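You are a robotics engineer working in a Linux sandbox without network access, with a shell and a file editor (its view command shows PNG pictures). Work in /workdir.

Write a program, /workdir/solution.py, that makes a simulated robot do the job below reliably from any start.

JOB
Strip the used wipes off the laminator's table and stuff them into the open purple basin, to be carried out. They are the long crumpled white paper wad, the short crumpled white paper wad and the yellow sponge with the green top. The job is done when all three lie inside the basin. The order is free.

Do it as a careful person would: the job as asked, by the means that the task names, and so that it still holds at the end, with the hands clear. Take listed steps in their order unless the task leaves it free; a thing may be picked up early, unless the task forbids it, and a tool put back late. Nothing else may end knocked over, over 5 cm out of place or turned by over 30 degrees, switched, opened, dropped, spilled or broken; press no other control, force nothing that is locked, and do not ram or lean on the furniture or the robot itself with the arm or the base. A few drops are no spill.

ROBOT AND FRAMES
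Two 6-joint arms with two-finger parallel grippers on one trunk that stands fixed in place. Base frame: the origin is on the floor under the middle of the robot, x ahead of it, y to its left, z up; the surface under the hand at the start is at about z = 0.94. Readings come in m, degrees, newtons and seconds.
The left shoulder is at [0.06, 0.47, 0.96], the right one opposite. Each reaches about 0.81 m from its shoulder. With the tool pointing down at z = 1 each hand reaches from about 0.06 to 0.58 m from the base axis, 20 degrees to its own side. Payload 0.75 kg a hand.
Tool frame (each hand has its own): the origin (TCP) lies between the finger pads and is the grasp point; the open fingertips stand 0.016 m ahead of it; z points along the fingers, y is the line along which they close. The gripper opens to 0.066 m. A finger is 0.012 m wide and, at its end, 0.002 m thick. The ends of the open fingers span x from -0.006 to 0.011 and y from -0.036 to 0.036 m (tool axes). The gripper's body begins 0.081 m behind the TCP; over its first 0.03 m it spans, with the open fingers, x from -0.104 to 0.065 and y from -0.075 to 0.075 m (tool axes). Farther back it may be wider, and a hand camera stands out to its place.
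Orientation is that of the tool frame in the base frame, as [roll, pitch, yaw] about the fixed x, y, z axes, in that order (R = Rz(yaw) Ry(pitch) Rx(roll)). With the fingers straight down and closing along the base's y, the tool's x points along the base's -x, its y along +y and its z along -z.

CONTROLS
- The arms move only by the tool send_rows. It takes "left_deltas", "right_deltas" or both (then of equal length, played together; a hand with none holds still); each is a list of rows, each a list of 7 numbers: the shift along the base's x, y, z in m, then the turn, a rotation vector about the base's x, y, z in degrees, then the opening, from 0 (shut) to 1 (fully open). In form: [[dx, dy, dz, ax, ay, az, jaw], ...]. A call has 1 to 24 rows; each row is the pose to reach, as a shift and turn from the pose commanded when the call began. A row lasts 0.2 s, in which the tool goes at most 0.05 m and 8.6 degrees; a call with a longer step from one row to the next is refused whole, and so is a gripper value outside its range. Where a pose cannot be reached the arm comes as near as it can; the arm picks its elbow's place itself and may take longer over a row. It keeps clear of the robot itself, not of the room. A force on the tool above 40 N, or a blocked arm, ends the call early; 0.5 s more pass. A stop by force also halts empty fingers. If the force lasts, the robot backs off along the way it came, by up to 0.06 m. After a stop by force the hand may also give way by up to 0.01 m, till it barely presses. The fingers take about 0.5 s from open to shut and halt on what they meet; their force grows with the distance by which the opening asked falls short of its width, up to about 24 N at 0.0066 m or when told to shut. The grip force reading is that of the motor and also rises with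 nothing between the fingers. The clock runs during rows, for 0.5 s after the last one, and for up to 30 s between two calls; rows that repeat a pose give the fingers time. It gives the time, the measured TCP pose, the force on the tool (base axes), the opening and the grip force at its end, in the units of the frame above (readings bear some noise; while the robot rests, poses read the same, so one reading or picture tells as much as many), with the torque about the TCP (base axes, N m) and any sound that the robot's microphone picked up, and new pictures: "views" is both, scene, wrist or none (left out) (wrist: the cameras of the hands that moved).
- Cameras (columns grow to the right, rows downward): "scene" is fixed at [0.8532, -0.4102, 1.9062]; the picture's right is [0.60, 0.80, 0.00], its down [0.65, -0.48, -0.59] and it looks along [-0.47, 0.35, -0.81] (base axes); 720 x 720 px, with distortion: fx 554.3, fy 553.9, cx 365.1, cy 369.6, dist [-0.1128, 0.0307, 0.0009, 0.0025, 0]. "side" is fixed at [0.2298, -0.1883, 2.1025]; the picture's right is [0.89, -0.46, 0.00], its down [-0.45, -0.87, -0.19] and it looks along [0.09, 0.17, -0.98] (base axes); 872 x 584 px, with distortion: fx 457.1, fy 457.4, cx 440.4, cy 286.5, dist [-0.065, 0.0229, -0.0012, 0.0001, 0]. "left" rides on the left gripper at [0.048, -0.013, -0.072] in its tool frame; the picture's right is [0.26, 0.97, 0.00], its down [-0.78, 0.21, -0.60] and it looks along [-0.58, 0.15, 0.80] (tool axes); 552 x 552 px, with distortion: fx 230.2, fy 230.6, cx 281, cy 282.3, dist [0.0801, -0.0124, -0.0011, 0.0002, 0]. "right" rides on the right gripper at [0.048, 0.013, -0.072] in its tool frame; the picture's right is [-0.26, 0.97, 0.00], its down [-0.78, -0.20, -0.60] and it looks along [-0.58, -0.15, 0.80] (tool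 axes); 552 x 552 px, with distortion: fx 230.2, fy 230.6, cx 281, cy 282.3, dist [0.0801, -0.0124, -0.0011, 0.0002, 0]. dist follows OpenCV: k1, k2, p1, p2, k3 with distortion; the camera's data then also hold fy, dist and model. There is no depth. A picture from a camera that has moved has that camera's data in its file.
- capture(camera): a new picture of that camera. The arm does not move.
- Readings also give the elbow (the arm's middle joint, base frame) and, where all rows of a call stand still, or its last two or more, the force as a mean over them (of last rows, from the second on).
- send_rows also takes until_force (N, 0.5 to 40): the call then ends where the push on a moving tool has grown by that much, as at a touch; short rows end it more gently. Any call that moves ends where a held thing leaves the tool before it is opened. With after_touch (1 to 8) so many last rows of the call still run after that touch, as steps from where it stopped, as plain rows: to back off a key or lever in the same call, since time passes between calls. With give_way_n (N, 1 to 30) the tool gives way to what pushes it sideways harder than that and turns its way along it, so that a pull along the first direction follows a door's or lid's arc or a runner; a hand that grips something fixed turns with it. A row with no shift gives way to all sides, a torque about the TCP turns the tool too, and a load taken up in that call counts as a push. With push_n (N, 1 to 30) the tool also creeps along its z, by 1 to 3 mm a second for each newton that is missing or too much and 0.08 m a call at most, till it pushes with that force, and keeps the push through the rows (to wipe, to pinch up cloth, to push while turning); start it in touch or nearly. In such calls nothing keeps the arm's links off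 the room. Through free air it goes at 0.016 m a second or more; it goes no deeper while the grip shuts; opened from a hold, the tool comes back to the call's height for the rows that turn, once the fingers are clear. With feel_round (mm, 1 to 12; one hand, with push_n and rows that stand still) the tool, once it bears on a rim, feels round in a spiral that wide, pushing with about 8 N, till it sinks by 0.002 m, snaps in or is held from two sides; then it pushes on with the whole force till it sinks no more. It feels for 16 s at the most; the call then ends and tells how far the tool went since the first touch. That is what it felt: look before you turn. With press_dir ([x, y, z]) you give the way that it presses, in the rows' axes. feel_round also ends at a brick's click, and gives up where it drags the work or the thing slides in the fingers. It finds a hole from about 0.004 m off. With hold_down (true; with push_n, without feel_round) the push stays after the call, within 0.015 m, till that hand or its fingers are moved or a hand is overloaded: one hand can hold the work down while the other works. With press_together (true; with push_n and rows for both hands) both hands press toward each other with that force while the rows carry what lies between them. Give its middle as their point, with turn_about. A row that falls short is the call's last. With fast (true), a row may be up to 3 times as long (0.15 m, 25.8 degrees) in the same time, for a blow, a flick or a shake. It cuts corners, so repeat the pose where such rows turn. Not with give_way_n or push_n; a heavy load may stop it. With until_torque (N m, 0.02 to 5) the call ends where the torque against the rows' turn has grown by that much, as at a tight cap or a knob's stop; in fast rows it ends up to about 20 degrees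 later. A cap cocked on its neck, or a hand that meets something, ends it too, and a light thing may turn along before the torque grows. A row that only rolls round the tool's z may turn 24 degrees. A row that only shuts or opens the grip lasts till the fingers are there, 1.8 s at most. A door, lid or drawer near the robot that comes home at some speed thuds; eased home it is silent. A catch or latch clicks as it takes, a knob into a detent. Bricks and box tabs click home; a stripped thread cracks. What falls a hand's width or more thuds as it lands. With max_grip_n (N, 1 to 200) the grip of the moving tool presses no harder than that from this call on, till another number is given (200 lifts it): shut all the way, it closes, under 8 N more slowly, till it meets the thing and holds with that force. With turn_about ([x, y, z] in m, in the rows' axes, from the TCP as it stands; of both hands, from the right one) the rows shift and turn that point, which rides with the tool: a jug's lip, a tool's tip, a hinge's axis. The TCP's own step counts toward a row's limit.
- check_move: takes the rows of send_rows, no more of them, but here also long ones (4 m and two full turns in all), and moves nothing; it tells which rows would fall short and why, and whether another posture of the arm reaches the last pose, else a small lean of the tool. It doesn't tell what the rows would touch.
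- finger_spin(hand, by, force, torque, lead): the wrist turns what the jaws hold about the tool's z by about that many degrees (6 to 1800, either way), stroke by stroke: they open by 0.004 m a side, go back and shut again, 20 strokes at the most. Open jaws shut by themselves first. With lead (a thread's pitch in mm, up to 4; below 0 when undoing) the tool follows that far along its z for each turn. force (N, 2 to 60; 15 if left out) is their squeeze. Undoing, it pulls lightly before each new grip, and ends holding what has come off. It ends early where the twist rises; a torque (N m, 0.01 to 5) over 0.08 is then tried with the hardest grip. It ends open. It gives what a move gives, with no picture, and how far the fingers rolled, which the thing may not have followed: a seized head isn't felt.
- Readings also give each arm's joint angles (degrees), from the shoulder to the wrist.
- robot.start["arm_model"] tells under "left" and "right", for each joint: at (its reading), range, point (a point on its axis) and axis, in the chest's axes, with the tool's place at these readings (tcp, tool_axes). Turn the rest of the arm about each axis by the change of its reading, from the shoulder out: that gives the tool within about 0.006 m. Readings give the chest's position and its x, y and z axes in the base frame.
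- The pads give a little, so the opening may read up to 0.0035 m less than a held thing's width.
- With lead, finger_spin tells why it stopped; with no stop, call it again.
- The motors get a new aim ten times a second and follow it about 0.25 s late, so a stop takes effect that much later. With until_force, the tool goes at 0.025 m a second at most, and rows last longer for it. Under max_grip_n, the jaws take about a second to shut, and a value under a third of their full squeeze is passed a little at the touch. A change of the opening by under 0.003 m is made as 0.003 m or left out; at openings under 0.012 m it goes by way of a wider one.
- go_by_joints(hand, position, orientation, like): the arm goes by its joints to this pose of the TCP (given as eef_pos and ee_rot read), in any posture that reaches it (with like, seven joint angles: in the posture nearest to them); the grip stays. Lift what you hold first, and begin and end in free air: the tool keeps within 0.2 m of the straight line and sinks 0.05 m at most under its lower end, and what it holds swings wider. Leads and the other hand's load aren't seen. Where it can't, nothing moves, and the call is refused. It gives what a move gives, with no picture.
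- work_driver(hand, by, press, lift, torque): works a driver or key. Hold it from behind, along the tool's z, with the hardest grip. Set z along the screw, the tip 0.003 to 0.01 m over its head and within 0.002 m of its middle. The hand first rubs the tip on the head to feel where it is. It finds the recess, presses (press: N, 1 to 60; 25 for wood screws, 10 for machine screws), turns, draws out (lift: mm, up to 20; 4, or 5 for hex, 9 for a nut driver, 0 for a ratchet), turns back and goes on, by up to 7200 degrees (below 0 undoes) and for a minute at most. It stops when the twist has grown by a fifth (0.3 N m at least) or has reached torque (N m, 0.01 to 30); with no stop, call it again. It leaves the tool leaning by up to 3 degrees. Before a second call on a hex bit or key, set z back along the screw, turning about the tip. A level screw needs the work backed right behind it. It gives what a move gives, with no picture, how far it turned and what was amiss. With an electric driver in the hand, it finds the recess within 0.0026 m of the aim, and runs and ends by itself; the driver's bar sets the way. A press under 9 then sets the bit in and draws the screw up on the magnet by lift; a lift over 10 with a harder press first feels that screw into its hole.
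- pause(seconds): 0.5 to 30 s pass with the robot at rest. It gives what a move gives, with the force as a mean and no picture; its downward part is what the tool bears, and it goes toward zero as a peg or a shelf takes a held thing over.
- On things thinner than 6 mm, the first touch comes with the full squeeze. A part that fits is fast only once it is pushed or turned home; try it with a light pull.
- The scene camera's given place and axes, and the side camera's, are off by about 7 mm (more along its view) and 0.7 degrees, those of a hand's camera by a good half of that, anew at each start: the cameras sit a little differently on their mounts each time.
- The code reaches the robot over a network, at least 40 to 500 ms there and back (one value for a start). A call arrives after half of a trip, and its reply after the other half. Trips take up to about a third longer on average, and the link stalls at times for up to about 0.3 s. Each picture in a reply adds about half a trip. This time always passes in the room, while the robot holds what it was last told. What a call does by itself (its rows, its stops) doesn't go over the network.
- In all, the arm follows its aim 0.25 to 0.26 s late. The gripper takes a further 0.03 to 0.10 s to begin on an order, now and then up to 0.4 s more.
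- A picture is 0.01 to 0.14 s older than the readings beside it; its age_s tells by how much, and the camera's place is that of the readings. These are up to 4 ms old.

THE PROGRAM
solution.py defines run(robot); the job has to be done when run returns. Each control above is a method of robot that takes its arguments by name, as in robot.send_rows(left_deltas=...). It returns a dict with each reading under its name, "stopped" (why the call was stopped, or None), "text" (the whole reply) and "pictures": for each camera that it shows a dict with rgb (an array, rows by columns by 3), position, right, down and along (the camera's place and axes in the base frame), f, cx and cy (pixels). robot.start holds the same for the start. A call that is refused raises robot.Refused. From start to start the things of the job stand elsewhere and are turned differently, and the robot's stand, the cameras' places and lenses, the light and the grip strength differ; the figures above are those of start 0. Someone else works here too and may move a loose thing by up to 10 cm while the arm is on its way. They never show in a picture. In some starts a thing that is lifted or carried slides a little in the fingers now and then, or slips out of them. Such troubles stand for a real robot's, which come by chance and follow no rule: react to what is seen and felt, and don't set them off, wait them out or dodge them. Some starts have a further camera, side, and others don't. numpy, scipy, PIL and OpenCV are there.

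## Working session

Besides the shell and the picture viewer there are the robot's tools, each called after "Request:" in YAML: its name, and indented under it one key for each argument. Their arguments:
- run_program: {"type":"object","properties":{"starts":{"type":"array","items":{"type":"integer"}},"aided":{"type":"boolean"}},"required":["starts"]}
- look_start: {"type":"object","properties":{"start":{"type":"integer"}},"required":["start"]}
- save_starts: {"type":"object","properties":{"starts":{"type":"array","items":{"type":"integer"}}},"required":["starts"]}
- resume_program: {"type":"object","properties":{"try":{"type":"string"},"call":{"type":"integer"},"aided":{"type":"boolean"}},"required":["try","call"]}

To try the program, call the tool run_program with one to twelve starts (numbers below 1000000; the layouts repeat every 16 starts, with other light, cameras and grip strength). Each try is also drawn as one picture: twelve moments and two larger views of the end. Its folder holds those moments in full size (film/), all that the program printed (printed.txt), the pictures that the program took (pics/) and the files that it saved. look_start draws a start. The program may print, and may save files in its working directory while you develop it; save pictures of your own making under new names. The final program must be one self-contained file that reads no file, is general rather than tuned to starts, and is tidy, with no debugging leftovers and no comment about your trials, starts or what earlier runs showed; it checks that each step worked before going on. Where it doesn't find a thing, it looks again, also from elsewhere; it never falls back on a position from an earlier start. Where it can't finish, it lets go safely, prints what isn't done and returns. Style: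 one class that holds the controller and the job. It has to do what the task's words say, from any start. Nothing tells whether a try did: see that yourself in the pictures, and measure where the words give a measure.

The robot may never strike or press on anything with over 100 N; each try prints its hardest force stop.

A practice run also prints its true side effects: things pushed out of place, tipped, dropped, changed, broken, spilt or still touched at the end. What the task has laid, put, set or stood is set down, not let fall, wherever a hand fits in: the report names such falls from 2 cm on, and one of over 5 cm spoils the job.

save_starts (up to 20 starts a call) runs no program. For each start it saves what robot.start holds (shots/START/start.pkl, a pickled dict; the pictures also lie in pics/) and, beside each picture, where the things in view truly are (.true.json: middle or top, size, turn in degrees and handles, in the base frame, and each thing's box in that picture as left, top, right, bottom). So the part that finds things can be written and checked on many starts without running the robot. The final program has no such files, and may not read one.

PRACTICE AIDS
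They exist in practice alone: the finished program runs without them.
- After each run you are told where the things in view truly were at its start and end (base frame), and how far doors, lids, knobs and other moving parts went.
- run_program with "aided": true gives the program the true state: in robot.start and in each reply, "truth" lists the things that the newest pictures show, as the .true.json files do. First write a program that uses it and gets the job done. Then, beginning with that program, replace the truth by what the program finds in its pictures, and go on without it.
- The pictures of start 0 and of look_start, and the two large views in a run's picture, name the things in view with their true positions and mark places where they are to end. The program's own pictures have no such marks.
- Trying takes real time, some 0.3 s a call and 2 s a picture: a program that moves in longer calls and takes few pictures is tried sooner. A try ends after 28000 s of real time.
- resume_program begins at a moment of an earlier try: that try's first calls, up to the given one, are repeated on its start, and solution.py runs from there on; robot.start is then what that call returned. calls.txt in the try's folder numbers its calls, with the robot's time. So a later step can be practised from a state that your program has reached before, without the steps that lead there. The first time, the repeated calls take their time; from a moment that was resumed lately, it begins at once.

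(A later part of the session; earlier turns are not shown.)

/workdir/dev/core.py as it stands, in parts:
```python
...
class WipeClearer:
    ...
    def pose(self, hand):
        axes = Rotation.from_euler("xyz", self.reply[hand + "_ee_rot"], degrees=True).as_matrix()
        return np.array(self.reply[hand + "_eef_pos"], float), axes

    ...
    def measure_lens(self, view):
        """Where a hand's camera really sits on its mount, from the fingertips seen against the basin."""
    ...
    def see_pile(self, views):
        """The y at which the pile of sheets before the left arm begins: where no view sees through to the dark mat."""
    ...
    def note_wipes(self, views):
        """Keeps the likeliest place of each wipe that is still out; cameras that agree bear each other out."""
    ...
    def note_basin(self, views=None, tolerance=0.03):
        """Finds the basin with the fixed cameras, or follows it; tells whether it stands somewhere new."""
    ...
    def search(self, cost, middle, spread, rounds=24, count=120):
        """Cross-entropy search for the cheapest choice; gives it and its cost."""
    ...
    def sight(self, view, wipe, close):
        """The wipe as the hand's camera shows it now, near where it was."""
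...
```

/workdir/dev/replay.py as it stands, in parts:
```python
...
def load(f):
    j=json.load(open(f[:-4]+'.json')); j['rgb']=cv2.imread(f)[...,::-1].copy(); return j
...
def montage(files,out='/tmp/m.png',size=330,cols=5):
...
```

Request:
run_program:
  starts: [11704,22441,33818,44443,56028,66413,77518,88543]

```text
start 11704: the program ran to its end; ended at 223 s after 95 calls; force stops 0; side effects: none; picture: runs/016_start11704/film.png
truly, at the start (base frame, m): crumpled paper wad middle [0.359, 0.393, 0.961], turned -48.0 degrees; purple plastic basin middle [0.554, 0.034, 1.003], turned -173.0 degrees; crumpled paper wad middle [0.606, 0.356, 0.962], turned 5.0 degrees; sponge middle [0.343, -0.339, 0.956]; paper slip middle [0.359, 0.688, 0.94], its own corners [[0.354, 0.708, 0.94], [0.354, 0.668, 0.94], [0.365, 0.668, 0.94], [0.365, 0.708, 0.94]], 100% lying open; black foam pad middle [0.625, -0.44, 0.951]; emergency stop middle [0.382, 0.849, 0.969], slid to 0.0 (shut 0.0, open 0.007); flattened black plastic bag middle [0.622, -0.25, 0.943], its own corners [[0.507, -0.167, 0.94], [0.537, -0.36, 0.948], [0.738, -0.333, 0.94], [0.708, -0.14, 0.948]], 97% lying open
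truly, at the end (base frame, m): crumpled paper wad middle [0.525, -0.035, 0.965], turned -45.0 degrees; purple plastic basin middle [0.554, 0.034, 1.003], turned -173.0 degrees; crumpled paper wad middle [0.594, 0.046, 0.966], turned -64.0 degrees; sponge middle [0.605, 0.103, 0.986]; paper slip middle [0.359, 0.688, 0.94], its own corners [[0.354, 0.708, 0.94], [0.354, 0.668, 0.94], [0.365, 0.668, 0.94], [0.365, 0.708, 0.94]], 100% lying open; black foam pad middle [0.625, -0.44, 0.951]; emergency stop middle [0.382, 0.849, 0.969], slid to 0.0 (shut 0.0, open 0.007)
truly, parts that move: emergency stop slides from 0 (shut) to 7 (open) mm: 0 at the start, 0 to 0 on the way, 0 at the end; conveyor belt slides from -3 (shut) to 3 (open) mm: 0 at the start, 0 to 0 on the way, 0 at the end
All three wipes lie in the basin.

start 22441: the program ran to its end; ended at 204 s after 87 calls; force stops 0; side effects: none; picture: runs/016_start22441/film.png
truly, at the start (base frame, m): crumpled paper wad middle [0.385, 0.221, 0.961], turned 45.0 degrees; purple plastic basin middle [0.485, -0.053, 1.003], turned -90.0 degrees; crumpled paper wad middle [0.572, 0.343, 0.962], turned -40.0 degrees; sponge middle [0.374, -0.353, 0.956]; paper slip middle [0.359, 0.588, 0.94], its own corners [[0.354, 0.608, 0.94], [0.354, 0.568, 0.94], [0.365, 0.568, 0.94], [0.365, 0.608, 0.94]], 100% lying open; emergency stop middle [0.382, 0.749, 0.969], slid to 0.0 (shut 0.0, open 0.007); black foam pad middle [0.625, -0.54, 0.951]; flattened black plastic bag middle [0.622, -0.35, 0.943], its own corners [[0.507, -0.267, 0.94], [0.537, -0.46, 0.948], [0.738, -0.433, 0.94], [0.708, -0.24, 0.948]], 97% lying open; speed knob middle [0.386, 0.816, 0.95], turned to 0.0 degrees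 (shut -135.0, open 135.0); printed sheet middle [0.678, 0.637, 1.161], its own corners [[0.425, 0.83, 1.162], [0.412, 0.461, 1.161], [0.931, 0.443, 1.161], [0.944, 0.812, 1.162]], 100% lying open; printed sheet middle [0.676, 0.648, 1.162], its own corners [[0.421, 0.84, 1.163], [0.411, 0.47, 1.162], [0.931, 0.456, 1.162], [0.941, 0.826, 1.163]], 100% lying open; printed sheet middle [0.68, 0.64, 1.161], its own corners [[0.429, 0.837, 1.161], [0.412, 0.467, 1.16], [0.931, 0.444, 1.16], [0.948, 0.814, 1.161]], 100% lying open; printed sheet middle [0.677, 0.648, 1.161], its own corners [[0.421, 0.839, 1.161], [0.413, 0.469, 1.16], [0.933, 0.458, 1.16], [0.941, 0.828, 1.161]], 100% lying open; printed sheet middle [0.68, 0.642, 1.162], its own corners [[0.421, 0.829, 1.163], [0.419, 0.459, 1.162], [0.939, 0.456, 1.162], [0.941, 0.826, 1.163]], 100% lying open; stack of printed sheets middle [0.678, 0.648, 1.144], turned -91.0 degrees; printed sheet middle [0.686, 0.645, 1.162], its own corners [[0.436, 0.844, 1.162], [0.417, 0.474, 1.161], [0.936, 0.447, 1.161], [0.955, 0.817, 1.162]], 100% lying open
truly, at the end (base frame, m): crumpled paper wad middle [0.527, -0.036, 0.965], turned 158.0 degrees; purple plastic basin middle [0.485, -0.053, 1.003], turned -90.0 degrees; crumpled paper wad middle [0.487, -0.099, 0.966], turned 1.0 degrees; sponge middle [0.418, -0.019, 0.962]; black foam pad middle [0.625, -0.54, 0.951]; flattened black plastic bag middle [0.622, -0.35, 0.943], its own corners [[0.507, -0.267, 0.94], [0.537, -0.46, 0.948], [0.738, -0.433, 0.94], [0.708, -0.24, 0.948]], 97% lying open; printed sheet middle [0.678, 0.637, 1.161], its own corners [[0.425, 0.83, 1.162], [0.412, 0.461, 1.161], [0.931, 0.443, 1.161], [0.944, 0.812, 1.162]], 100% lying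 open; printed sheet middle [0.676, 0.648, 1.162], its own corners [[0.421, 0.84, 1.163], [0.411, 0.47, 1.162], [0.931, 0.456, 1.162], [0.941, 0.826, 1.163]], 100% lying open; printed sheet middle [0.68, 0.642, 1.162], its own corners [[0.421, 0.829, 1.163], [0.419, 0.459, 1.162], [0.939, 0.456, 1.162], [0.941, 0.826, 1.163]], 100% lying open; stack of printed sheets middle [0.678, 0.648, 1.144], turned -91.0 degrees; printed sheet middle [0.686, 0.645, 1.162], its own corners [[0.436, 0.844, 1.162], [0.417, 0.474, 1.161], [0.936, 0.447, 1.161], [0.955, 0.817, 1.162]], 100% lying open; printed sheet middle [0.684, 0.651, 1.161], its own corners [[0.425, 0.836, 1.162], [0.423, 0.466, 1.161], [0.943, 0.465, 1.161], [0.945, 0.835, 1.162]], 100% lying open; waste paper pad middle [0.649, 0.608, 0.942], turned -91.0 degrees; waste paper pad middle [0.672, 0.606, 0.966], turned -91.0 degrees; stack of printed sheets middle [0.706, 0.644, 1.113], turned -90.0 degrees
truly, parts that move: emergency stop slides from 0 (shut) to 7 (open) mm: 0 at the start, 0 to 0 on the way, 0 at the end; speed knob turns from -135 (shut) to 135 (open) degrees: 0 at the start, 0 to 0 on the way, 0 at the end
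All three wipes lie in the basin.

start 33818: the program ran to its end; ended at 167 s after 86 calls; force stops 0; side effects: none; picture: runs/016_start33818/film.png
truly, at the start (base frame, m): crumpled paper wad middle [0.412, 0.368, 0.961], turned 98.0 degrees; purple plastic basin middle [0.521, -0.008, 1.003], turned 2.0 degrees; crumpled paper wad middle [0.693, 0.297, 0.962], turned 160.0 degrees; sponge middle [0.4, -0.362, 0.956]; emergency stop middle [0.432, 0.799, 0.969], slid to 0.0 (shut 0.0, open 0.007); black foam pad middle [0.675, -0.49, 0.951]
truly, at the end (base frame, m): crumpled paper wad middle [0.577, 0.008, 0.965], turned 167.0 degrees; purple plastic basin middle [0.521, -0.008, 1.003], turned 2.0 degrees; crumpled paper wad middle [0.506, -0.031, 0.966], turned 156.0 degrees; sponge middle [0.509, -0.015, 1.004]; emergency stop middle [0.432, 0.799, 0.969], slid to 0.0 (shut 0.0, open 0.007); black foam pad middle [0.675, -0.49, 0.951]
truly, parts that move: emergency stop slides from 0 (shut) to 7 (open) mm: 0 at the start, 0 to 0 on the way, 0 at the end; conveyor belt slides from -3 (shut) to 3 (open) mm: 0 at the start, 0 to 0 on the way, -0 at the end
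All three wipes lie in the basin.

start 44443: the program ran to its end; ended at 304 s after 173 calls; force stops 0; side effects: none; picture: runs/016_start44443/film.png
truly, at the start (base frame, m): crumpled paper wad middle [0.446, 0.352, 0.961], turned -124.0 degrees; purple plastic basin middle [0.485, 0.047, 1.003], turned -90.0 degrees; crumpled paper wad middle [0.694, 0.455, 0.962], turned 4.0 degrees; sponge middle [0.442, -0.311, 0.956]; paper slip middle [0.359, 0.688, 0.94], its own corners [[0.354, 0.708, 0.94], [0.354, 0.668, 0.94], [0.365, 0.668, 0.94], [0.365, 0.708, 0.94]], 100% lying open; black foam pad middle [0.625, -0.44, 0.951]; emergency stop middle [0.382, 0.849, 0.969], slid to 0.0 (shut 0.0, open 0.007); flattened black plastic bag middle [0.622, -0.25, 0.943], its own corners [[0.507, -0.167, 0.94], [0.537, -0.36, 0.948], [0.738, -0.333, 0.94], [0.708, -0.14, 0.948]], 97% lying open
truly, at the end (base frame, m): crumpled paper wad middle [0.476, 0.055, 0.965], turned 139.0 degrees; purple plastic basin middle [0.485, 0.047, 1.003], turned -90.0 degrees; crumpled paper wad middle [0.529, 0.104, 0.971], turned -38.0 degrees; sponge middle [0.508, -0.042, 0.976]; black foam pad middle [0.625, -0.44, 0.951]; flattened black plastic bag middle [0.622, -0.25, 0.943], its own corners [[0.507, -0.167, 0.94], [0.537, -0.36, 0.948], [0.738, -0.333, 0.94], [0.708, -0.14, 0.948]], 97% lying open
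truly, parts that move: emergency stop slides from 0 (shut) to 7 (open) mm: 0 at the start, 0 to 0 on the way, 0 at the end; conveyor belt slides from -3 (shut) to 3 (open) mm: -0 at the start, -0 to -0 on the way, 0 at the end
Moving the long wad broke off: it isn't under the hand
Moving the long wad broke off: it isn't under the hand
Moving the long wad broke off: it isn't under the hand
All three wipes lie in the basin.

start 56028: the program ran to its end; ended at 173 s after 94 calls; force stops 0; side effects: none; picture: runs/016_start56028/film.png
truly, at the start (base frame, m): crumpled paper wad middle [0.307, 0.21, 0.961], turned 31.0 degrees; purple plastic basin middle [0.485, -0.053, 1.003], turned -90.0 degrees; crumpled paper wad middle [0.565, 0.255, 0.962], turned 54.0 degrees; sponge middle [0.437, -0.46, 0.956]; paper slip middle [0.359, 0.588, 0.94], its own corners [[0.354, 0.608, 0.94], [0.354, 0.568, 0.94], [0.365, 0.568, 0.94], [0.365, 0.608, 0.94]], 100% lying open; emergency stop middle [0.382, 0.749, 0.969], slid to 0.0 (shut 0.0, open 0.007); black foam pad middle [0.625, -0.54, 0.951]; flattened black plastic bag middle [0.622, -0.35, 0.943], its own corners [[0.507, -0.267, 0.94], [0.537, -0.46, 0.948], [0.738, -0.433, 0.94], [0.708, -0.24, 0.948]], 97% lying open; speed knob middle [0.386, 0.816, 0.95], turned to 0.0 degrees (shut -135.0, open 135.0); printed sheet middle [0.678, 0.637, 1.161], its own corners [[0.425, 0.83, 1.162], [0.412, 0.461, 1.161], [0.931, 0.443, 1.161], [0.944, 0.812, 1.162]], 100% lying open; printed sheet middle [0.676, 0.648, 1.162], its own corners [[0.421, 0.84, 1.163], [0.411, 0.47, 1.162], [0.931, 0.456, 1.162], [0.941, 0.826, 1.163]], 100% lying open; printed sheet middle [0.68, 0.64, 1.161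], its own corners [[0.429, 0.837, 1.161], [0.412, 0.467, 1.16], [0.931, 0.444, 1.16], [0.948, 0.814, 1.161]], 100% lying open; printed sheet middle [0.677, 0.648, 1.161], its own corners [[0.421, 0.839, 1.161], [0.413, 0.469, 1.16], [0.933, 0.458, 1.16], [0.941, 0.828, 1.161]], 100% lying open; printed sheet middle [0.68, 0.642, 1.162], its own corners [[0.421, 0.829, 1.163], [0.419, 0.459, 1.162], [0.939, 0.456, 1.162], [0.941, 0.826, 1.163]], 100% lying open; stack of printed sheets middle [0.678, 0.648, 1.144], turned -91.0 degrees; printed sheet middle [0.686, 0.645, 1.162], its own corners [[0.436, 0.844, 1.162], [0.417, 0.474, 1.161], [0.936, 0.447, 1.161], [0.955, 0.817, 1.162]], 100% lying open
truly, at the end (base frame, m): crumpled paper wad middle [0.453, -0.109, 0.965], turned -63.0 degrees; purple plastic basin middle [0.485, -0.053, 1.003], turned -90.0 degrees; crumpled paper wad middle [0.523, -0.054, 0.966], turned -84.0 degrees; sponge middle [0.436, 0.003, 0.962]; paper slip middle [0.359, 0.588, 0.94], its own corners [[0.354, 0.608, 0.94], [0.354, 0.568, 0.94], [0.365, 0.568, 0.94], [0.365, 0.608, 0.94]], 100% lying open; black foam pad middle [0.625, -0.54, 0.951]; flattened black plastic bag middle [0.622, -0.35, 0.943], its own corners [[0.507, -0.267, 0.94], [0.537, -0.46, 0.948], [0.738, -0.433, 0.94], [0.708, -0.24, 0.948]], 97% lying open; printed sheet middle [0.678, 0.637, 1.161], its own corners [[0.425, 0.83, 1.162], [0.412, 0.461, 1.161], [0.931, 0.443, 1.161], [0.944, 0.812, 1.162]], 100% lying open; printed sheet middle [0.676, 0.648, 1.162], its own corners [[0.421, 0.84, 1.163], [0.411, 0.47, 1.162], [0.931, 0.456, 1.162], [0.941, 0.826, 1.163]], 100% lying open; printed sheet middle [0.68, 0.642, 1.162], its own corners [[0.421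, 0.829, 1.163], [0.419, 0.459, 1.162], [0.939, 0.456, 1.162], [0.941, 0.826, 1.163]], 100% lying open; stack of printed sheets middle [0.678, 0.648, 1.144], turned -91.0 degrees; printed sheet middle [0.686, 0.645, 1.162], its own corners [[0.436, 0.844, 1.162], [0.417, 0.474, 1.161], [0.936, 0.447, 1.161], [0.955, 0.817, 1.162]], 100% lying open; waste paper pad middle [0.649, 0.608, 0.942], turned -91.0 degrees; waste paper pad middle [0.672, 0.606, 0.966], turned -91.0 degrees; stack of printed sheets middle [0.706, 0.644, 1.113], turned -90.0 degrees
truly, parts that move: emergency stop slides from 0 (shut) to 7 (open) mm: 0 at the start, 0 to 0 on the way, 0 at the end; speed knob turns from -135 (shut) to 135 (open) degrees: 0 at the start, 0 to 0 on the way, 0 at the end
All three wipes lie in the basin.

start 66413: the program ran to its end; ended at 186 s after 90 calls; force stops 0; side effects: none; picture: runs/016_start66413/film.png
truly, at the start (base frame, m): crumpled paper wad middle [0.411, 0.307, 0.961], turned 148.0 degrees; purple plastic basin middle [0.535, -0.003, 1.003], turned -90.0 degrees; crumpled paper wad middle [0.635, 0.367, 0.962], turned -109.0 degrees; sponge middle [0.446, -0.28, 0.956]; black foam pad middle [0.675, -0.49, 0.951]
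truly, at the end (base frame, m): crumpled paper wad middle [0.593, 0.01, 0.965], turned 154.0 degrees; purple plastic basin middle [0.535, -0.003, 1.003], turned -90.0 degrees; crumpled paper wad middle [0.529, -0.046, 0.966], turned 167.0 degrees; sponge middle [0.515, 0.065, 0.97]; black foam pad middle [0.675, -0.49, 0.951]
All three wipes lie in the basin.

start 77518: the program ran to its end; ended at 163 s after 86 calls; force stops 0; side effects: none; picture: runs/016_start77518/film.png
truly, at the start (base frame, m): crumpled paper wad middle [0.406, 0.288, 0.961], turned 179.0 degrees; purple plastic basin middle [0.489, 0.032, 1.003], turned 169.0 degrees; crumpled paper wad middle [0.728, 0.347, 0.962], turned 154.0 degrees; sponge middle [0.437, -0.306, 0.956]; emergency stop middle [0.432, 0.799, 0.969], slid to 0.0 (shut 0.0, open 0.007); black foam pad middle [0.675, -0.49, 0.951]
truly, at the end (base frame, m): crumpled paper wad middle [0.509, 0.088, 0.965], turned 132.0 degrees; purple plastic basin middle [0.489, 0.032, 1.003], turned 168.0 degrees; crumpled paper wad middle [0.478, 0.035, 0.966], turned 142.0 degrees; sponge middle [0.476, -0.011, 0.984]; emergency stop middle [0.432, 0.799, 0.969], slid to 0.0 (shut 0.0, open 0.007); black foam pad middle [0.675, -0.49, 0.951]
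truly, parts that move: emergency stop slides from 0 (shut) to 7 (open) mm: 0 at the start, 0 to 0 on the way, 0 at the end; conveyor belt slides from -3 (shut) to 3 (open) mm: -0 at the start, -0 to -0 on the way, 0 at the end
All three wipes lie in the basin.

start 88543: the program ran to its end; ended at 172 s after 88 calls; force stops 0; side effects: none; picture: runs/016_start88543/film.png
truly, at the start (base frame, m): crumpled paper wad middle [0.33, 0.21, 0.961], turned -45.0 degrees; purple plastic basin middle [0.383, -0.074, 1.003], turned -5.0 degrees; crumpled paper wad middle [0.59, 0.273, 0.962], turned 56.0 degrees; sponge middle [0.435, -0.463, 0.956]; paper slip middle [0.359, 0.538, 0.94], its own corners [[0.354, 0.558, 0.94], [0.354, 0.518, 0.94], [0.365, 0.518, 0.94], [0.365, 0.558, 0.94]], 100% lying open; emergency stop middle [0.382, 0.699, 0.969], slid to 0.0 (shut 0.0, open 0.007); speed knob middle [0.386, 0.766, 0.95], turned to 0.0 degrees (shut -135.0, open 135.0); flattened black plastic bag middle [0.622, -0.4, 0.943], its own corners [[0.507, -0.317, 0.94], [0.537, -0.51, 0.948], [0.738, -0.483, 0.94], [0.708, -0.29, 0.948]], 97% lying open; printed sheet middle [0.678, 0.587, 1.161], its own corners [[0.425, 0.78, 1.162], [0.412, 0.411, 1.161], [0.931, 0.393, 1.161], [0.944, 0.762, 1.162]], 100% lying open; printed sheet middle [0.676, 0.598, 1.162], its own corners [[0.421, 0.79, 1.163], [0.411, 0.42, 1.162], [0.931, 0.406, 1.162], [0.941, 0.776, 1.163]], 100% lying open; printed sheet middle [0.677, 0.598, 1.161], its own corners [[0.421, 0.789, 1.161], [0.413, 0.419, 1.16], [0.933, 0.408, 1.16], [0.941, 0.778, 1.161]], 100% lying open; printed sheet middle [0.68, 0.59, 1.161], its own corners [[0.429, 0.787, 1.161], [0.412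, 0.417, 1.16], [0.931, 0.394, 1.16], [0.948, 0.764, 1.161]], 100% lying open; printed sheet middle [0.68, 0.592, 1.162], its own corners [[0.421, 0.779, 1.163], [0.419, 0.409, 1.162], [0.939, 0.406, 1.162], [0.941, 0.776, 1.163]], 100% lying open; stack of printed sheets middle [0.678, 0.598, 1.144], turned -91.0 degrees; black foam pad middle [0.625, -0.59, 0.951]; printed sheet middle [0.684, 0.601, 1.161], its own corners [[0.425, 0.786, 1.162], [0.423, 0.416, 1.161], [0.943, 0.415, 1.161], [0.945, 0.785, 1.162]], 100% lying open
truly, at the end (base frame, m): crumpled paper wad middle [0.434, -0.051, 0.965], turned -52.0 degrees; purple plastic basin middle [0.383, -0.074, 1.003], turned -5.0 degrees; crumpled paper wad middle [0.382, -0.084, 0.966], turned -57.0 degrees; sponge middle [0.374, 0.002, 0.99]; paper slip middle [0.359, 0.538, 0.94], its own corners [[0.354, 0.558, 0.94], [0.354, 0.518, 0.94], [0.365, 0.518, 0.94], [0.365, 0.558, 0.94]], 100% lying open; flattened black plastic bag middle [0.622, -0.4, 0.943], its own corners [[0.507, -0.317, 0.94], [0.537, -0.51, 0.948], [0.738, -0.483, 0.94], [0.708, -0.29, 0.948]], 97% lying open; printed sheet middle [0.678, 0.587, 1.161], its own corners [[0.425, 0.78, 1.162], [0.412, 0.411, 1.161], [0.931, 0.393, 1.161], [0.944, 0.762, 1.162]], 100% lying open; printed sheet middle [0.676, 0.598, 1.162], its own corners [[0.421, 0.79, 1.163], [0.411, 0.42, 1.162], [0.931, 0.406, 1.162], [0.941, 0.776, 1.163]], 100% lying open; printed sheet middle [0.68, 0.592, 1.162], its own corners [[0.421, 0.779, 1.163], [0.419, 0.409, 1.162], [0.939, 0.406, 1.162], [0.941, 0.776, 1.163]], 100% lying open; stack of printed sheets middle [0.678, 0.598, 1.144], turned -91.0 degrees; black foam pad middle [0.625, -0.59, 0.951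]; printed sheet middle [0.684, 0.601, 1.161], its own corners [[0.425, 0.786, 1.162], [0.423, 0.416, 1.161], [0.943, 0.415, 1.161], [0.945, 0.785, 1.162]], 100% lying open; printed sheet middle [0.686, 0.595, 1.162], its own corners [[0.436, 0.794, 1.162], [0.417, 0.424, 1.161], [0.936, 0.397, 1.161], [0.955, 0.767, 1.162]], 100% lying open; waste paper pad middle [0.649, 0.558, 0.942], turned -91.0 degrees; stack of printed sheets middle [0.706, 0.594, 1.113], turned -90.0 degrees; waste paper pad middle [0.672, 0.556, 0.966], turned -91.0 degrees
truly, parts that move: emergency stop slides from 0 (shut) to 7 (open) mm: 0 at the start, 0 to 0 on the way, 0 at the end; speed knob turns from -135 (shut) to 135 (open) degrees: 0 at the start, 0 to 0 on the way, 0 at the end; red stop button slides from 0 (shut) to 5 (open) mm: -0 at the start, -0 to -0 on the way, -0 at the end
All three wipes lie in the basin.
```

```bash
cd /workdir && cat dev/replay.py; ls runs/016_start44443/pics | grep png | tr '\n' ' '; echo; head -60 runs/016_start44443/calls.txt | cut -c1-160
```

```text
import pickle,sys,json,glob,os; sys.path.insert(0,'dev')
from core import *
np.set_printoptions(precision=3,suppress=True,linewidth=200)
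def pics(run):
    """(call number, camera, png) of each picture the program took"""
    return [(int(os.path.basename(f).split('_')[0]),os.path.basename(f)[:-4].split('_')[1],f) for f in sorted(glob.glob(run+'/pics/*.png'),key=lambda f:int(os.path.basename(f).split('_')[0]))]
def load(f):
    j=json.load(open(f[:-4]+'.json')); j['rgb']=cv2.imread(f)[...,::-1].copy(); return j
def clearer(run):
    L=pickle.load(open(run+'/log.pkl','rb')); st=dict(L[0][3]); st['pictures']={c:load(f) for n,c,f in pics(run) if n==0}
    return WipeClearer(Record(start=st)),L
def montage(files,out='/tmp/m.png',size=330,cols=5):
    ims=[]
    for f in files:
        im=cv2.imread(f) if isinstance(f,str) else f
        k=size/max(im.shape[:2]); im=cv2.resize(im,None,fx=k,fy=k,interpolation=cv2.INTER_AREA); im=np.pad(im,((0,size-im.shape[0]),(0,size-im.shape[1]),(0,0)))
        if isinstance(f,str): cv2.putText(im,'/'.join(f.split('/')[1::2])[:-4],(3,13),0,.42,(0,255,255),1)
        ims.append(im)
    cols=min(cols,len(ims))
    while len(ims)%cols: ims.append(ims[0]*0)
    cv2.imwrite(out,np.vstack([np.hstack(ims[i:i+cols]) for i in range(0,len(ims),cols)]))
def calls(run):
    """for each picture file: the log's readings at that time and the newest truth"""
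    L=pickle.load(open(run+'/log.pkl','rb')); P=[p for p in pics(run) if p[0]>0]; out=[]; last=L[0][3]; i=0; other=dict(last)
    for n,name,k,r in L[1:]:
        if name=='capture':
            assert P[i][1]==k['camera']; out.append(Record(n=n,cam=k['camera'],file=P[i][2],reply=last,truth=r.get('truth'))); i+=1
        else: last=r
    return out
000_left.png 000_right.png 000_scene.png 000_side.png 001_scene.png 002_side.png 005_left.png 006_left.png 009_left.png 010_scene.png 011_side.png 013_left.png 016_left.png 024_left.png 025_scene.png 026_side.png 029_left.png 030_scene.png 031_side.png 033_left.png 035_left.png 044_left.png 045_scene.png 046_side.png 050_left.png 051_scene.png 052_side.png 054_left.png 056_left.png 061_scene.png 062_side.png 066_left.png 069_scene.png 070_side.png 077_left.png 078_scene.png 079_side.png 083_right.png 084_right.png 087_right.png 088_scene.png 089_side.png 091_right.png 093_right.png 098_scene.png 099_side.png 101_right.png 104_scene.png 105_side.png 112_right.png 113_scene.png 114_side.png 116_right.png 117_scene.png 118_side.png 120_right.png 121_scene.png 122_side.png 124_right.png 125_scene.png 126_side.png 130_right.png 132_scene.png 133_side.png 135_right.png 136_scene.png 137_side.png 139_right.png 140_scene.png 141_side.png 143_right.png 144_scene.png 145_side.png 147_right.png 148_scene.png 149_side.png 152_left.png 155_left.png 156_scene.png 157_side.png 159_left.png 160_scene.png 161_side.png 163_left.png 164_scene.png 165_side.png 167_left.png 168_scene.png 169_side.png 171_left.png 172_scene.png 173_side.png 175_left.png 177_left.png 181_scene.png 182_side.png 184_left.png 186_scene.png 187_side.png 193_left.png 
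1 0.1 s capture
2 0.4 s capture
3 10.3 s send_rows
4 10.4 s capture
5 10.7 s capture
6 15.6 s send_rows
7 15.8 s capture
8 16.0 s capture
9 16.2 s capture
10 18.8 s send_rows
11 18.9 s capture
12 21.1 s send_rows
13 21.2 s capture
14 22.8 s send_rows
15 24.6 s send_rows
16 28.4 s send_rows
17 30.1 s send_rows
18 35.0 s send_rows
19 35.1 s capture
20 35.4 s capture
21 35.6 s capture
22 47.2 s send_rows
23 47.4 s capture
24 47.6 s capture
25 47.9 s capture
26 50.2 s send_rows
27 50.4 s capture
28 52.5 s send_rows
29 52.7 s capture
30 54.2 s send_rows
31 56.0 s send_rows
32 59.9 s send_rows
33 61.5 s send_rows
34 66.4 s send_rows
35 66.6 s capture
36 66.8 s capture
37 67.0 s capture
38 78.9 s send_rows
39 79.9 s send_rows
40 80.1 s capture
41 80.3 s capture
42 80.5 s capture
43 82.9 s send_rows
44 83.0 s capture
45 85.0 s send_rows
46 85.2 s capture
47 88.3 s send_rows
48 90.3 s send_rows
49 92.5 s send_rows
50 92.7 s capture
51 92.9 s capture
52 98.8 s send_rows
53 99.8 s send_rows
54 100.0 s capture
55 105.7 s send_rows
56 105.8 s capture
57 106.0 s capture
58 108.2 s send_rows
59 110.1 s send_rows
60 113.9 s send_rows
```

View /workdir/runs/016_start44443/film.png

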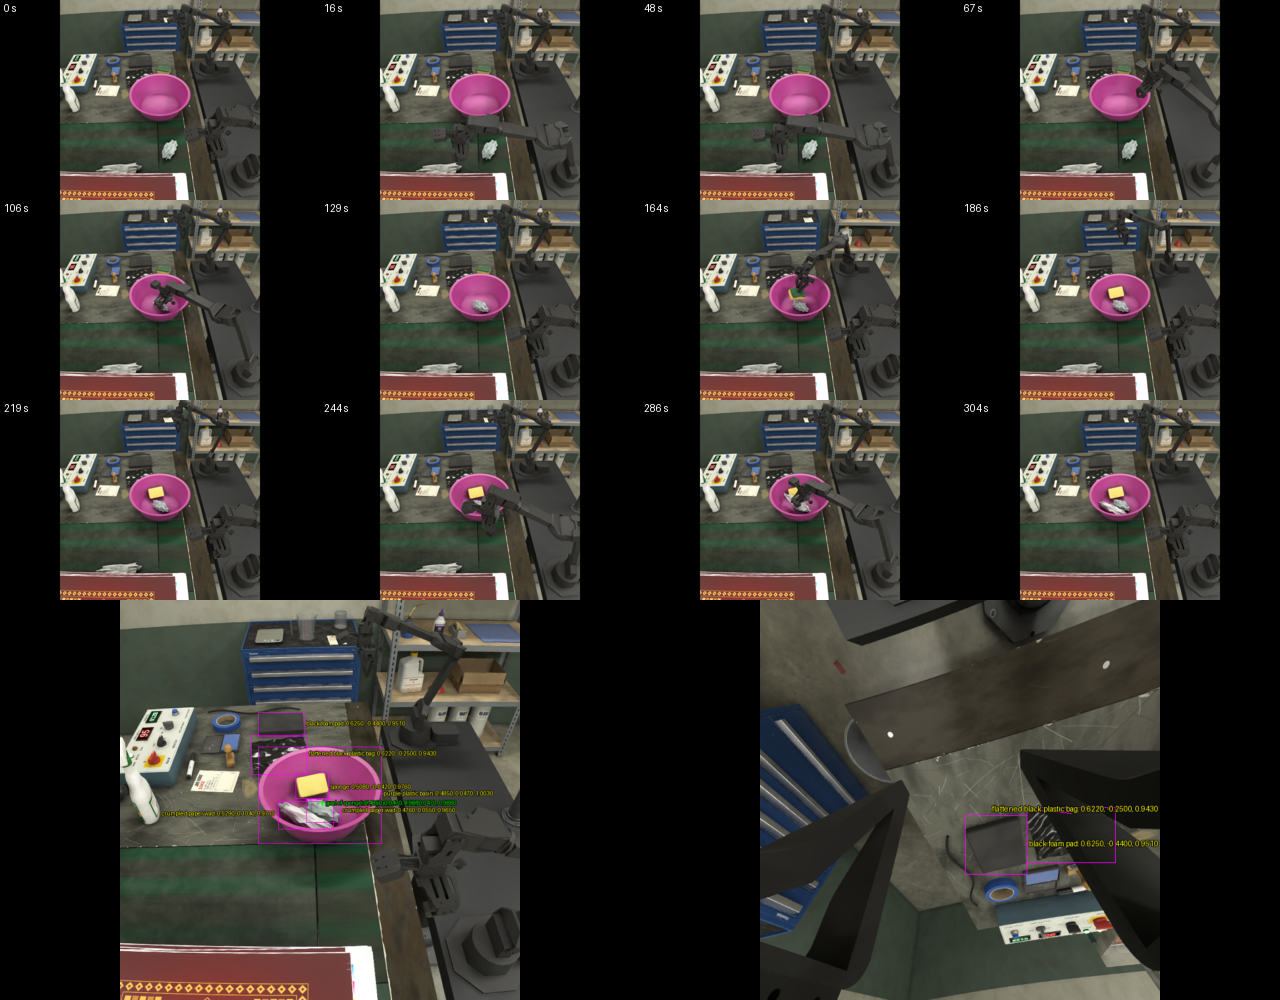

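```bash
cd /workdir && python3 - <<'EOF'
import sys; sys.path.insert(0,'dev')
from replay import *
r='runs/016_start44443/pics/'
montage([r+f+'.png' for f in '009_left 013_left 016_left 029_left 033_left 035_left 101_right 171_left 175_left 177_left 155_left 000_side'.split()],size=400,cols=4)
EOF
cat runs/016_start44443/pics/016_left.json; sed -n 60,173p runs/016_start44443/calls.txt | awk '{printf "%s:%s:%s ", $1,$2,substr($4,1,4)}'
```

```text
{"position": [0.5788, 0.4312, 1.0603], "right": [-0.3023, 0.9476, -0.1026], "down": [0.4459, 0.2357, 0.8635], "along": [0.8425, 0.2154, -0.4938], "f": 230.2, "cx": 281.0, "cy": 282.3, "fy": 230.6, "dist": [0.0801, -0.0124, -0.0011, 0.0002, 0], "model": "radial", "age_s": 0.039}60:113.9:send 61:115.5:send 62:119.0:send 63:119.2:capt 64:119.4:capt 65:119.7:capt 66:128.9:send 67:133.8:send 68:133.9:capt 69:134.2:capt 70:139.1:send 71:139.2:capt 72:139.4:capt 73:139.7:capt 74:142.2:send 75:142.4:capt 76:144.9:send 77:145.0:capt 78:147.5:send 79:151.1:send 80:153.3:send 81:153.5:capt 82:153.7:capt 83:158.6:send 84:158.8:capt 85:163.5:send 86:163.6:capt 87:163.9:capt 88:165.6:send 89:167.4:send 90:171.3:send 91:172.9:send 92:176.0:send 93:176.1:capt 94:176.4:capt 95:176.6:capt 96:181.2:send 97:181.3:capt 98:181.5:capt 99:181.7:capt 100:185.7:send 101:185.8:capt 102:186.0:capt 103:186.2:capt 104:193.3:send 105:193.4:capt 106:193.7:capt 107:193.9:capt 108:195.3:send 109:201.0:send 110:203.8:send 111:203.9:capt 112:204.2:capt 113:204.4:capt 114:208.9:send 115:209.1:capt 116:209.3:capt 117:209.5:capt 118:213.4:send 119:213.6:capt 120:213.8:capt 121:214.0:capt 122:218.5:send 123:218.6:capt 124:218.8:capt 125:219.1:capt 126:225.3:send 127:225.5:capt 128:225.7:capt 129:225.9:capt 130:231.4:send 131:235.8:send 132:235.9:capt 133:239.3:send 134:239.5:capt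 135:239.7:capt 136:239.9:capt 137:244.0:send 138:244.1:capt 139:244.3:capt 140:244.6:capt 141:248.6:send 142:248.8:capt 143:249.0:capt 144:249.2:capt 145:253.2:send 146:253.3:capt 147:253.5:capt 148:253.7:capt 149:261.4:send 150:261.6:capt 151:261.8:capt 152:262.0:capt 153:264.2:send 154:264.4:capt 155:266.4:send 156:266.6:capt 157:269.8:send 158:272.0:send 159:274.2:send 160:274.4:capt 161:274.6:capt 162:280.1:send 163:280.2:capt 164:285.6:send 165:285.7:capt 166:285.9:capt 167:288.3:send 168:290.2:send 169:294.2:send 170:295.8:send 171:299.1:send 172:299.2:capt 173:303.6:send 
```

View /tmp/m.png

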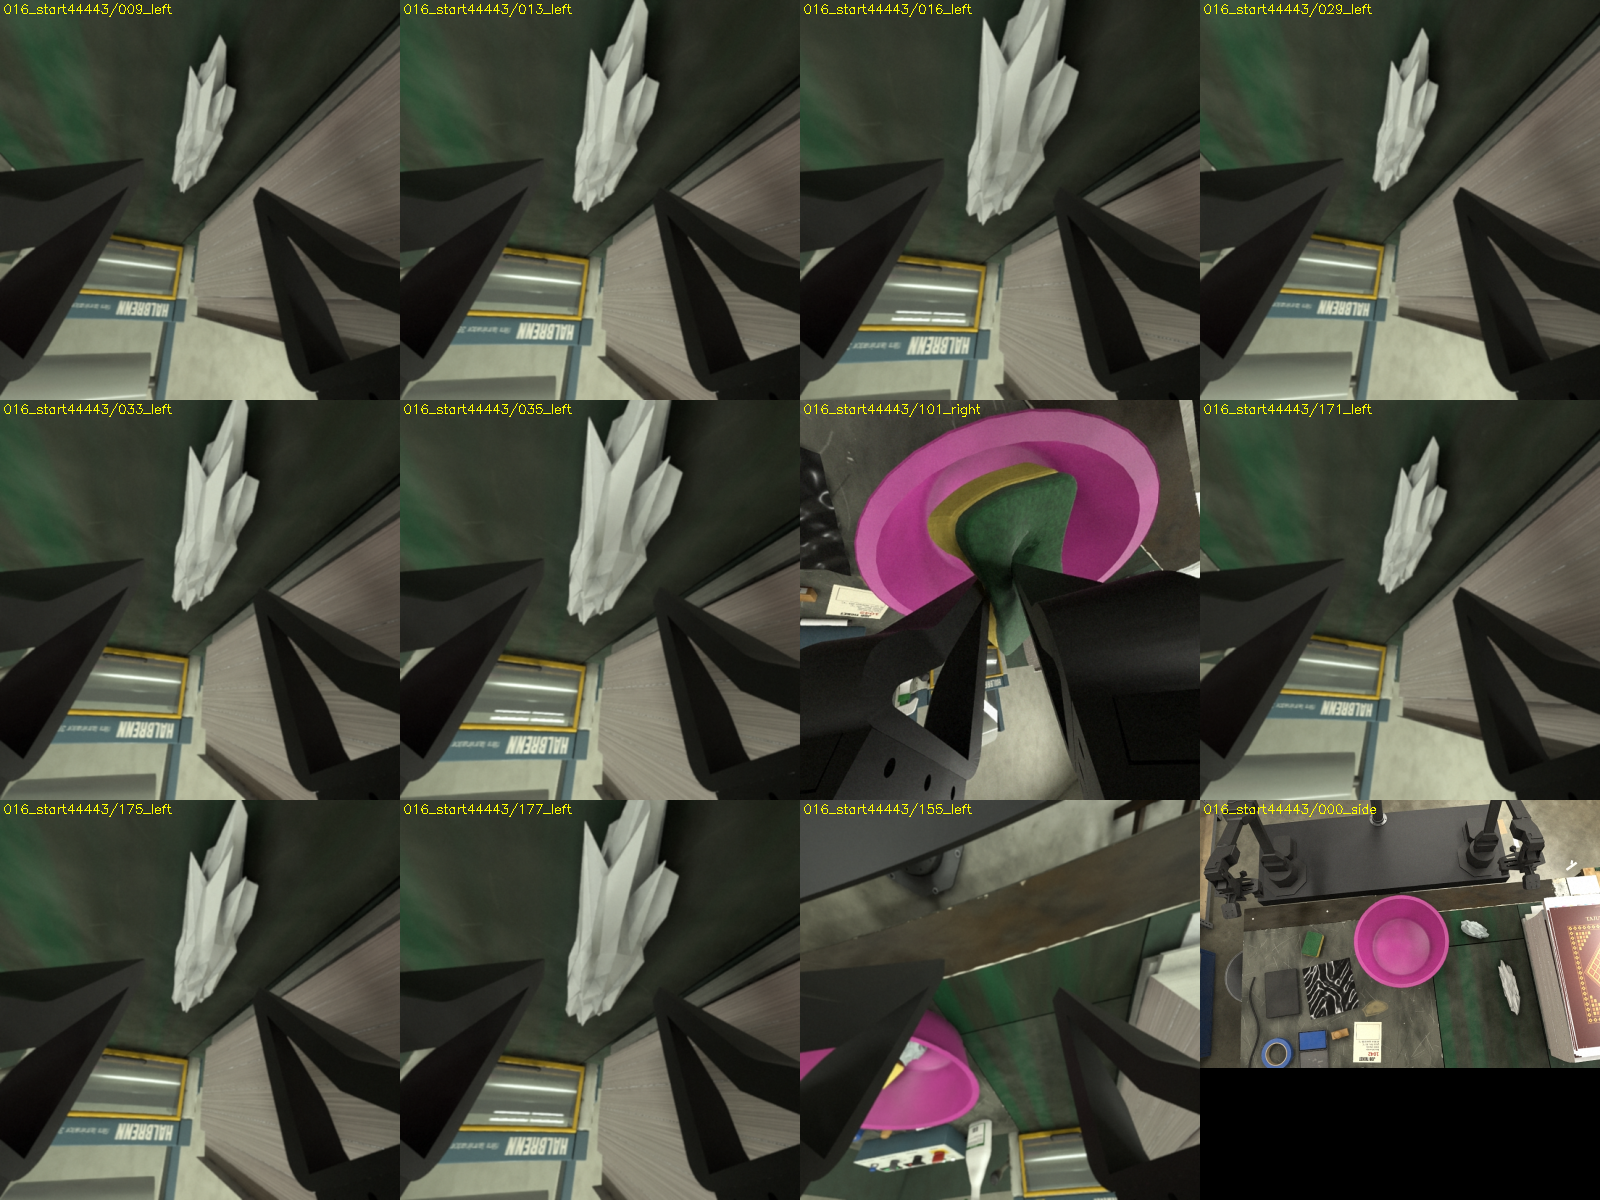

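```bash
cd /workdir && cat > dev/t_44443.py <<'EOF'
import sys; sys.path.insert(0,'dev')
from replay import *
import core
r='runs/016_start44443/pics/'
s0=pickle.load(open('shots/0/start.pkl','rb'))
st=dict(s0); st['pictures']={c:load(r+f'000_{c}.png') for c in ('scene','side','left','right')}
w=WipeClearer(Record(start=st))
def cam(p): return np.array(p['position']),np.array([p['right'],p['down'],p['along']]).T
t0,a0=w.pose('left'); c0,b0=cam(st['pictures']['left']); lens=(c0-t0)@a0; rel=a0.T@b0
def view(f):
    p=load(r+f+'.png'); c,b=cam(p); a=b@rel.T; t=c-a@lens
    w.reply=dict(w.reply); w.reply['left_eef_pos']=t; w.reply['left_ee_rot']=Rotation.from_matrix(a).as_euler('xyz',degrees=True)
    return w.view('left',p)
V=[w.view(c,st['pictures'][c]) for c in('scene','side')]; w.note_basin(V); w.pile[1]=w.see_pile(V); w.note_wipes(V); print(w.pile,{n:(x.centre,x.trust) for n,x in w.wipes.items()})
w.arms['left'].lens_shift=w.measure_lens(view('005_left')); print('lens',w.arms['left'].lens_shift)
of,oi=core.fit,core.iqr
def f2(*a):
    x=of(*a); print('      fit share %.2f'%x[1],x[0][:4]); return x
def i2(a):
    x=oi(a); print('      iqr %.3f'%x,len(a)); return x
core.fit=f2; core.iqr=i2
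first=w.wipes['long wad']
for seq in ('009 013 016','029 033 035','171 175 177'):
    wipe=first
    for k,f in enumerate(seq.split()):
        print(f); w.wipes['long wad']=wipe
        try: wipe=w.sight(view(f+'_left'),wipe,k>0); print('  ->',wipe.centre,np.degrees(wipe.yaw).round(),wipe.share,wipe.level,wipe.contrast)
        except RuntimeError as e: print('  ->',e)
EOF
python3 dev/t_44443.py
```

```text
[0.38 0.56] {'short wad': (array([0.447, 0.349, 0.961]), np.float64(1.4631301853415613)), 'long wad': (array([0.685, 0.448, 0.962]), np.float64(0.8141913724592653)), 'sponge': (array([ 0.439, -0.318,  0.956]), np.float64(0.9359185031783473))}
lens [0.002 0.001 0.003]
009
      iqr 0.180 7835
      fit share 0.82 [-0.002 -0.001 -0.     0.056]
      iqr 0.177 7331
      fit share 0.67 [-0.016 -0.008  0.    -0.067]
      iqr 0.138 2956
      fit share 0.99 [-0.03   0.009 -0.    -0.03 ]
  -> [0.689 0.448 0.962] 3.0 0.8246753246753247 4.345389 1.2083708
013
      iqr 0.211 13366
      fit share 0.77 [-0.003  0.004 -0.     0.072]
      iqr 0.216 12195
      fit share 0.71 [-0.025 -0.004  0.    -0.06 ]
      iqr 0.165 10520
      fit share 0.60 [-0.035  0.039  0.     0.527]
      iqr 0.147 2401
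      fit share 0.71 [-0.033 -0.004  0.     0.162]
      iqr 0.213 13663
      fit share 0.77 [ 0.007  0.004 -0.     0.017]
  -> [0.693 0.451 0.962] 4.0 0.7692307692307693 4.424651 1.2406521
016
      iqr 0.245 23635
      fit share 0.69 [-0.008  0.008 -0.     0.108]
      iqr 0.169 8323
      fit share 0.96 [-0.031 -0.003  0.     0.132]
      iqr 0.259 20992
      fit share 0.92 [ 0.031  0.004  0.    -0.234]
      iqr 0.240 21868
      fit share 0.67 [ 0.012  0.003 -0.     0.041]
  -> it isn't under the hand
029
      iqr 0.180 8142
      fit share 0.82 [-0.001 -0.    -0.     0.063]
      iqr 0.183 7754
      fit share 0.67 [-0.016 -0.008  0.    -0.074]
      iqr 0.148 2818
      fit share 0.98 [-0.03   0.009 -0.    -0.034]
  -> [0.69  0.448 0.962] 4.0 0.825 4.402886 1.2096956
033
      iqr 0.211 13669
      fit share 0.76 [-0.003  0.004 -0.     0.072]
      iqr 0.215 12367
      fit share 0.70 [-0.025 -0.004  0.    -0.055]
      iqr 0.163 10625
      fit share 0.59 [-0.039  0.039  0.     0.465]
      iqr 0.147 2385
      fit share 0.71 [-0.032 -0.004  0.     0.193]
      iqr 0.211 13730
      fit share 0.75 [ 0.008  0.004 -0.     0.012]
  -> [0.693 0.451 0.962] 4.0 0.7552447552447552 4.4196634 1.2341484
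035
      iqr 0.242 23990
      fit share 0.69 [-0.009  0.008 -0.     0.11 ]
      iqr 0.251 22778
      fit share 0.77 [-0.024 -0.006  0.    -0.057]
      iqr 0.158 2975
      fit share 0.76 [-0.036 -0.006  0.     0.186]
      iqr 0.237 22090
      fit share 0.68 [ 0.011  0.003 -0.     0.04 ]
  -> [0.699 0.453 0.962] 6.0 0.6851851851851852 4.325892 0.83166194
171
      iqr 0.161 7817
      fit share 0.83 [-0.001 -0.001 -0.     0.065]
      iqr 0.165 7415
      fit share 0.73 [-0.021 -0.008  0.    -0.065]
      iqr 0.331 1722
      fit share 0.50 [-0.02   0.011  0.    -0.159]
      iqr 0.132 5834
      fit share 0.53 [-0.026  0.017  0.     0.246]
  -> [0.689 0.447 0.962] 4.0 0.8333333333333334 4.3794208 1.2094426
175
      iqr 0.207 13059
      fit share 0.75 [-0.004  0.004 -0.     0.075]
      iqr 0.212 11885
      fit share 0.70 [-0.025 -0.004  0.    -0.06 ]
      iqr 0.161 11049
      fit share 0.57 [-0.035  0.039  0.     0.577]
      iqr 0.146 2322
      fit share 0.72 [-0.033 -0.004  0.     0.159]
      iqr 0.208 13130
      fit share 0.76 [ 0.006  0.004 -0.     0.008]
  -> [0.692 0.451 0.962] 4.0 0.7482517482517482 4.4054737 1.2170275
177
      iqr 0.245 22176
      fit share 0.69 [-0.004  0.003 -0.     0.109]
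      iqr 0.174 8217
      fit share 0.96 [-0.031 -0.003  0.     0.139]
      iqr 0.262 20688
      fit share 0.90 [ 0.031  0.004  0.    -0.239]
      iqr 0.241 21455
      fit share 0.69 [ 0.012  0.004 -0.     0.038]
  -> it isn't under the hand
```

```bash
cd /workdir && cat dev/t_sight.py; echo; grep -h " sight " runs/01[0-5]_*/dbg.txt | python3 -c "
import sys,re,collections,numpy as np
D=collections.defaultdict(list)
for l in sys.stdin:
    n=re.search(r'sight (\w+)',l)[1]; sh=float(re.search(r'sh([\d.]+)',l)[1]); z=int(re.search(r'in tool \[.*?(-?\d+)\]',l)[1])
    D[n,'far' if z>135 else 'close'].append(sh)
for k in sorted(D): print(k,len(D[k]),np.percentile(D[k],[0,5,25,50,100]))
"; nproc
```

```text
import sys; sys.path.insert(0,'dev')
from replay import *
import re
from multiprocessing import Pool
def one(run):
    out=[]
    c,L=clearer(run); D=open(run+'/dbg.txt').read().split('\n'); C={x.n:x for x in calls(run)}
    name=None; prev=None
    for i,l in enumerate(D):
        m=re.match(r'\[\s*(\d+)\s+[\d.]+\] (.*)',l)
        if not m: continue
        n=int(m.group(1)); t=m.group(2)
        if t.startswith('====='): name=t[6:]; prev=None
        if t.startswith('stowed'): c.stowed=set(re.findall(r"'(.*?)'",t))
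        if t.startswith('wipes'): c.pile=np.array([float(x) for x in re.search(r'pile \[(.*?)\]',t).group(1).split()])
        if t.startswith('lens') and 'None' not in t: c.arms[t.split()[1]].lens_shift=np.array([float(x) for x in re.search(r'\[(.*?)\]',t).group(1).split()])/1000
        if t.startswith('sight') or 'under the hand' in t:
            k=max(k for k in C if k<=n and C[k].cam in SHOULDERS); x=C[k]; c.reply=x.reply
            T=[q for q in x.truth if q['name']=='sponge' and name=='sponge' or q['name']=='crumpled paper wad' and name==('long wad' if max(q['size'])>.18 else 'short wad')]
            if not T: out.append(f'{run} {k} no truth'); continue
            T=T[0]; yaw=np.radians(T.get('yaw') or 0)
            if name=='sponge':
                cc=np.array(T['corners']); a=cc[1]-cc[0]; b=cc[2]-cc[1]; a=a if np.linalg.norm(a)>np.linalg.norm(b) else b; yaw=np.arctan2(a[1],a[0])
            v=c.view(x.cam,load(x.file)); close=prev is not None
            w=prev if close else Record(name=name,boxy=WIPES[name].boxy,size=WIPES[name].sizes[0],centre=np.array(T['centre'])+[.008,-.008,0],yaw=yaw)
            c.wipes[name]=w
            try:
                r=c.sight(v,w,close); prev=r
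                out.append(f"{run[5:]} {k} {name} {'close' if close else 'first'} err {np.round((r.centre-T['centre'])*1000)} {np.degrees(half_turns(r.yaw-yaw)):.0f} sh {r.share:.2f} w {r.size[1]} {'TRACE' if close and r.contrast==w.contrast else ''}")
            except RuntimeError as e: out.append(f'{run} {k} {name} FAIL'); prev=None
    return out
if __name__=='__main__':
    with Pool(8) as p:
        for o in p.map(one,sys.argv[1:]): print('\n'.join(o))

('long', 'close') 124 [0.66   0.76   0.7975 0.855  0.99  ]
('long', 'far') 75 [0.52  0.708 0.845 0.88  0.99 ]
('short', 'close') 71 [0.67 0.73 0.9  0.97 1.  ]
('short', 'far') 63 [0.57  0.581 0.78  0.91  1.   ]
('sponge', 'close') 98 [0.61   0.7325 0.9775 1.     1.    ]
('sponge', 'far') 59 [0.61  0.747 0.885 1.    1.   ]
2
```

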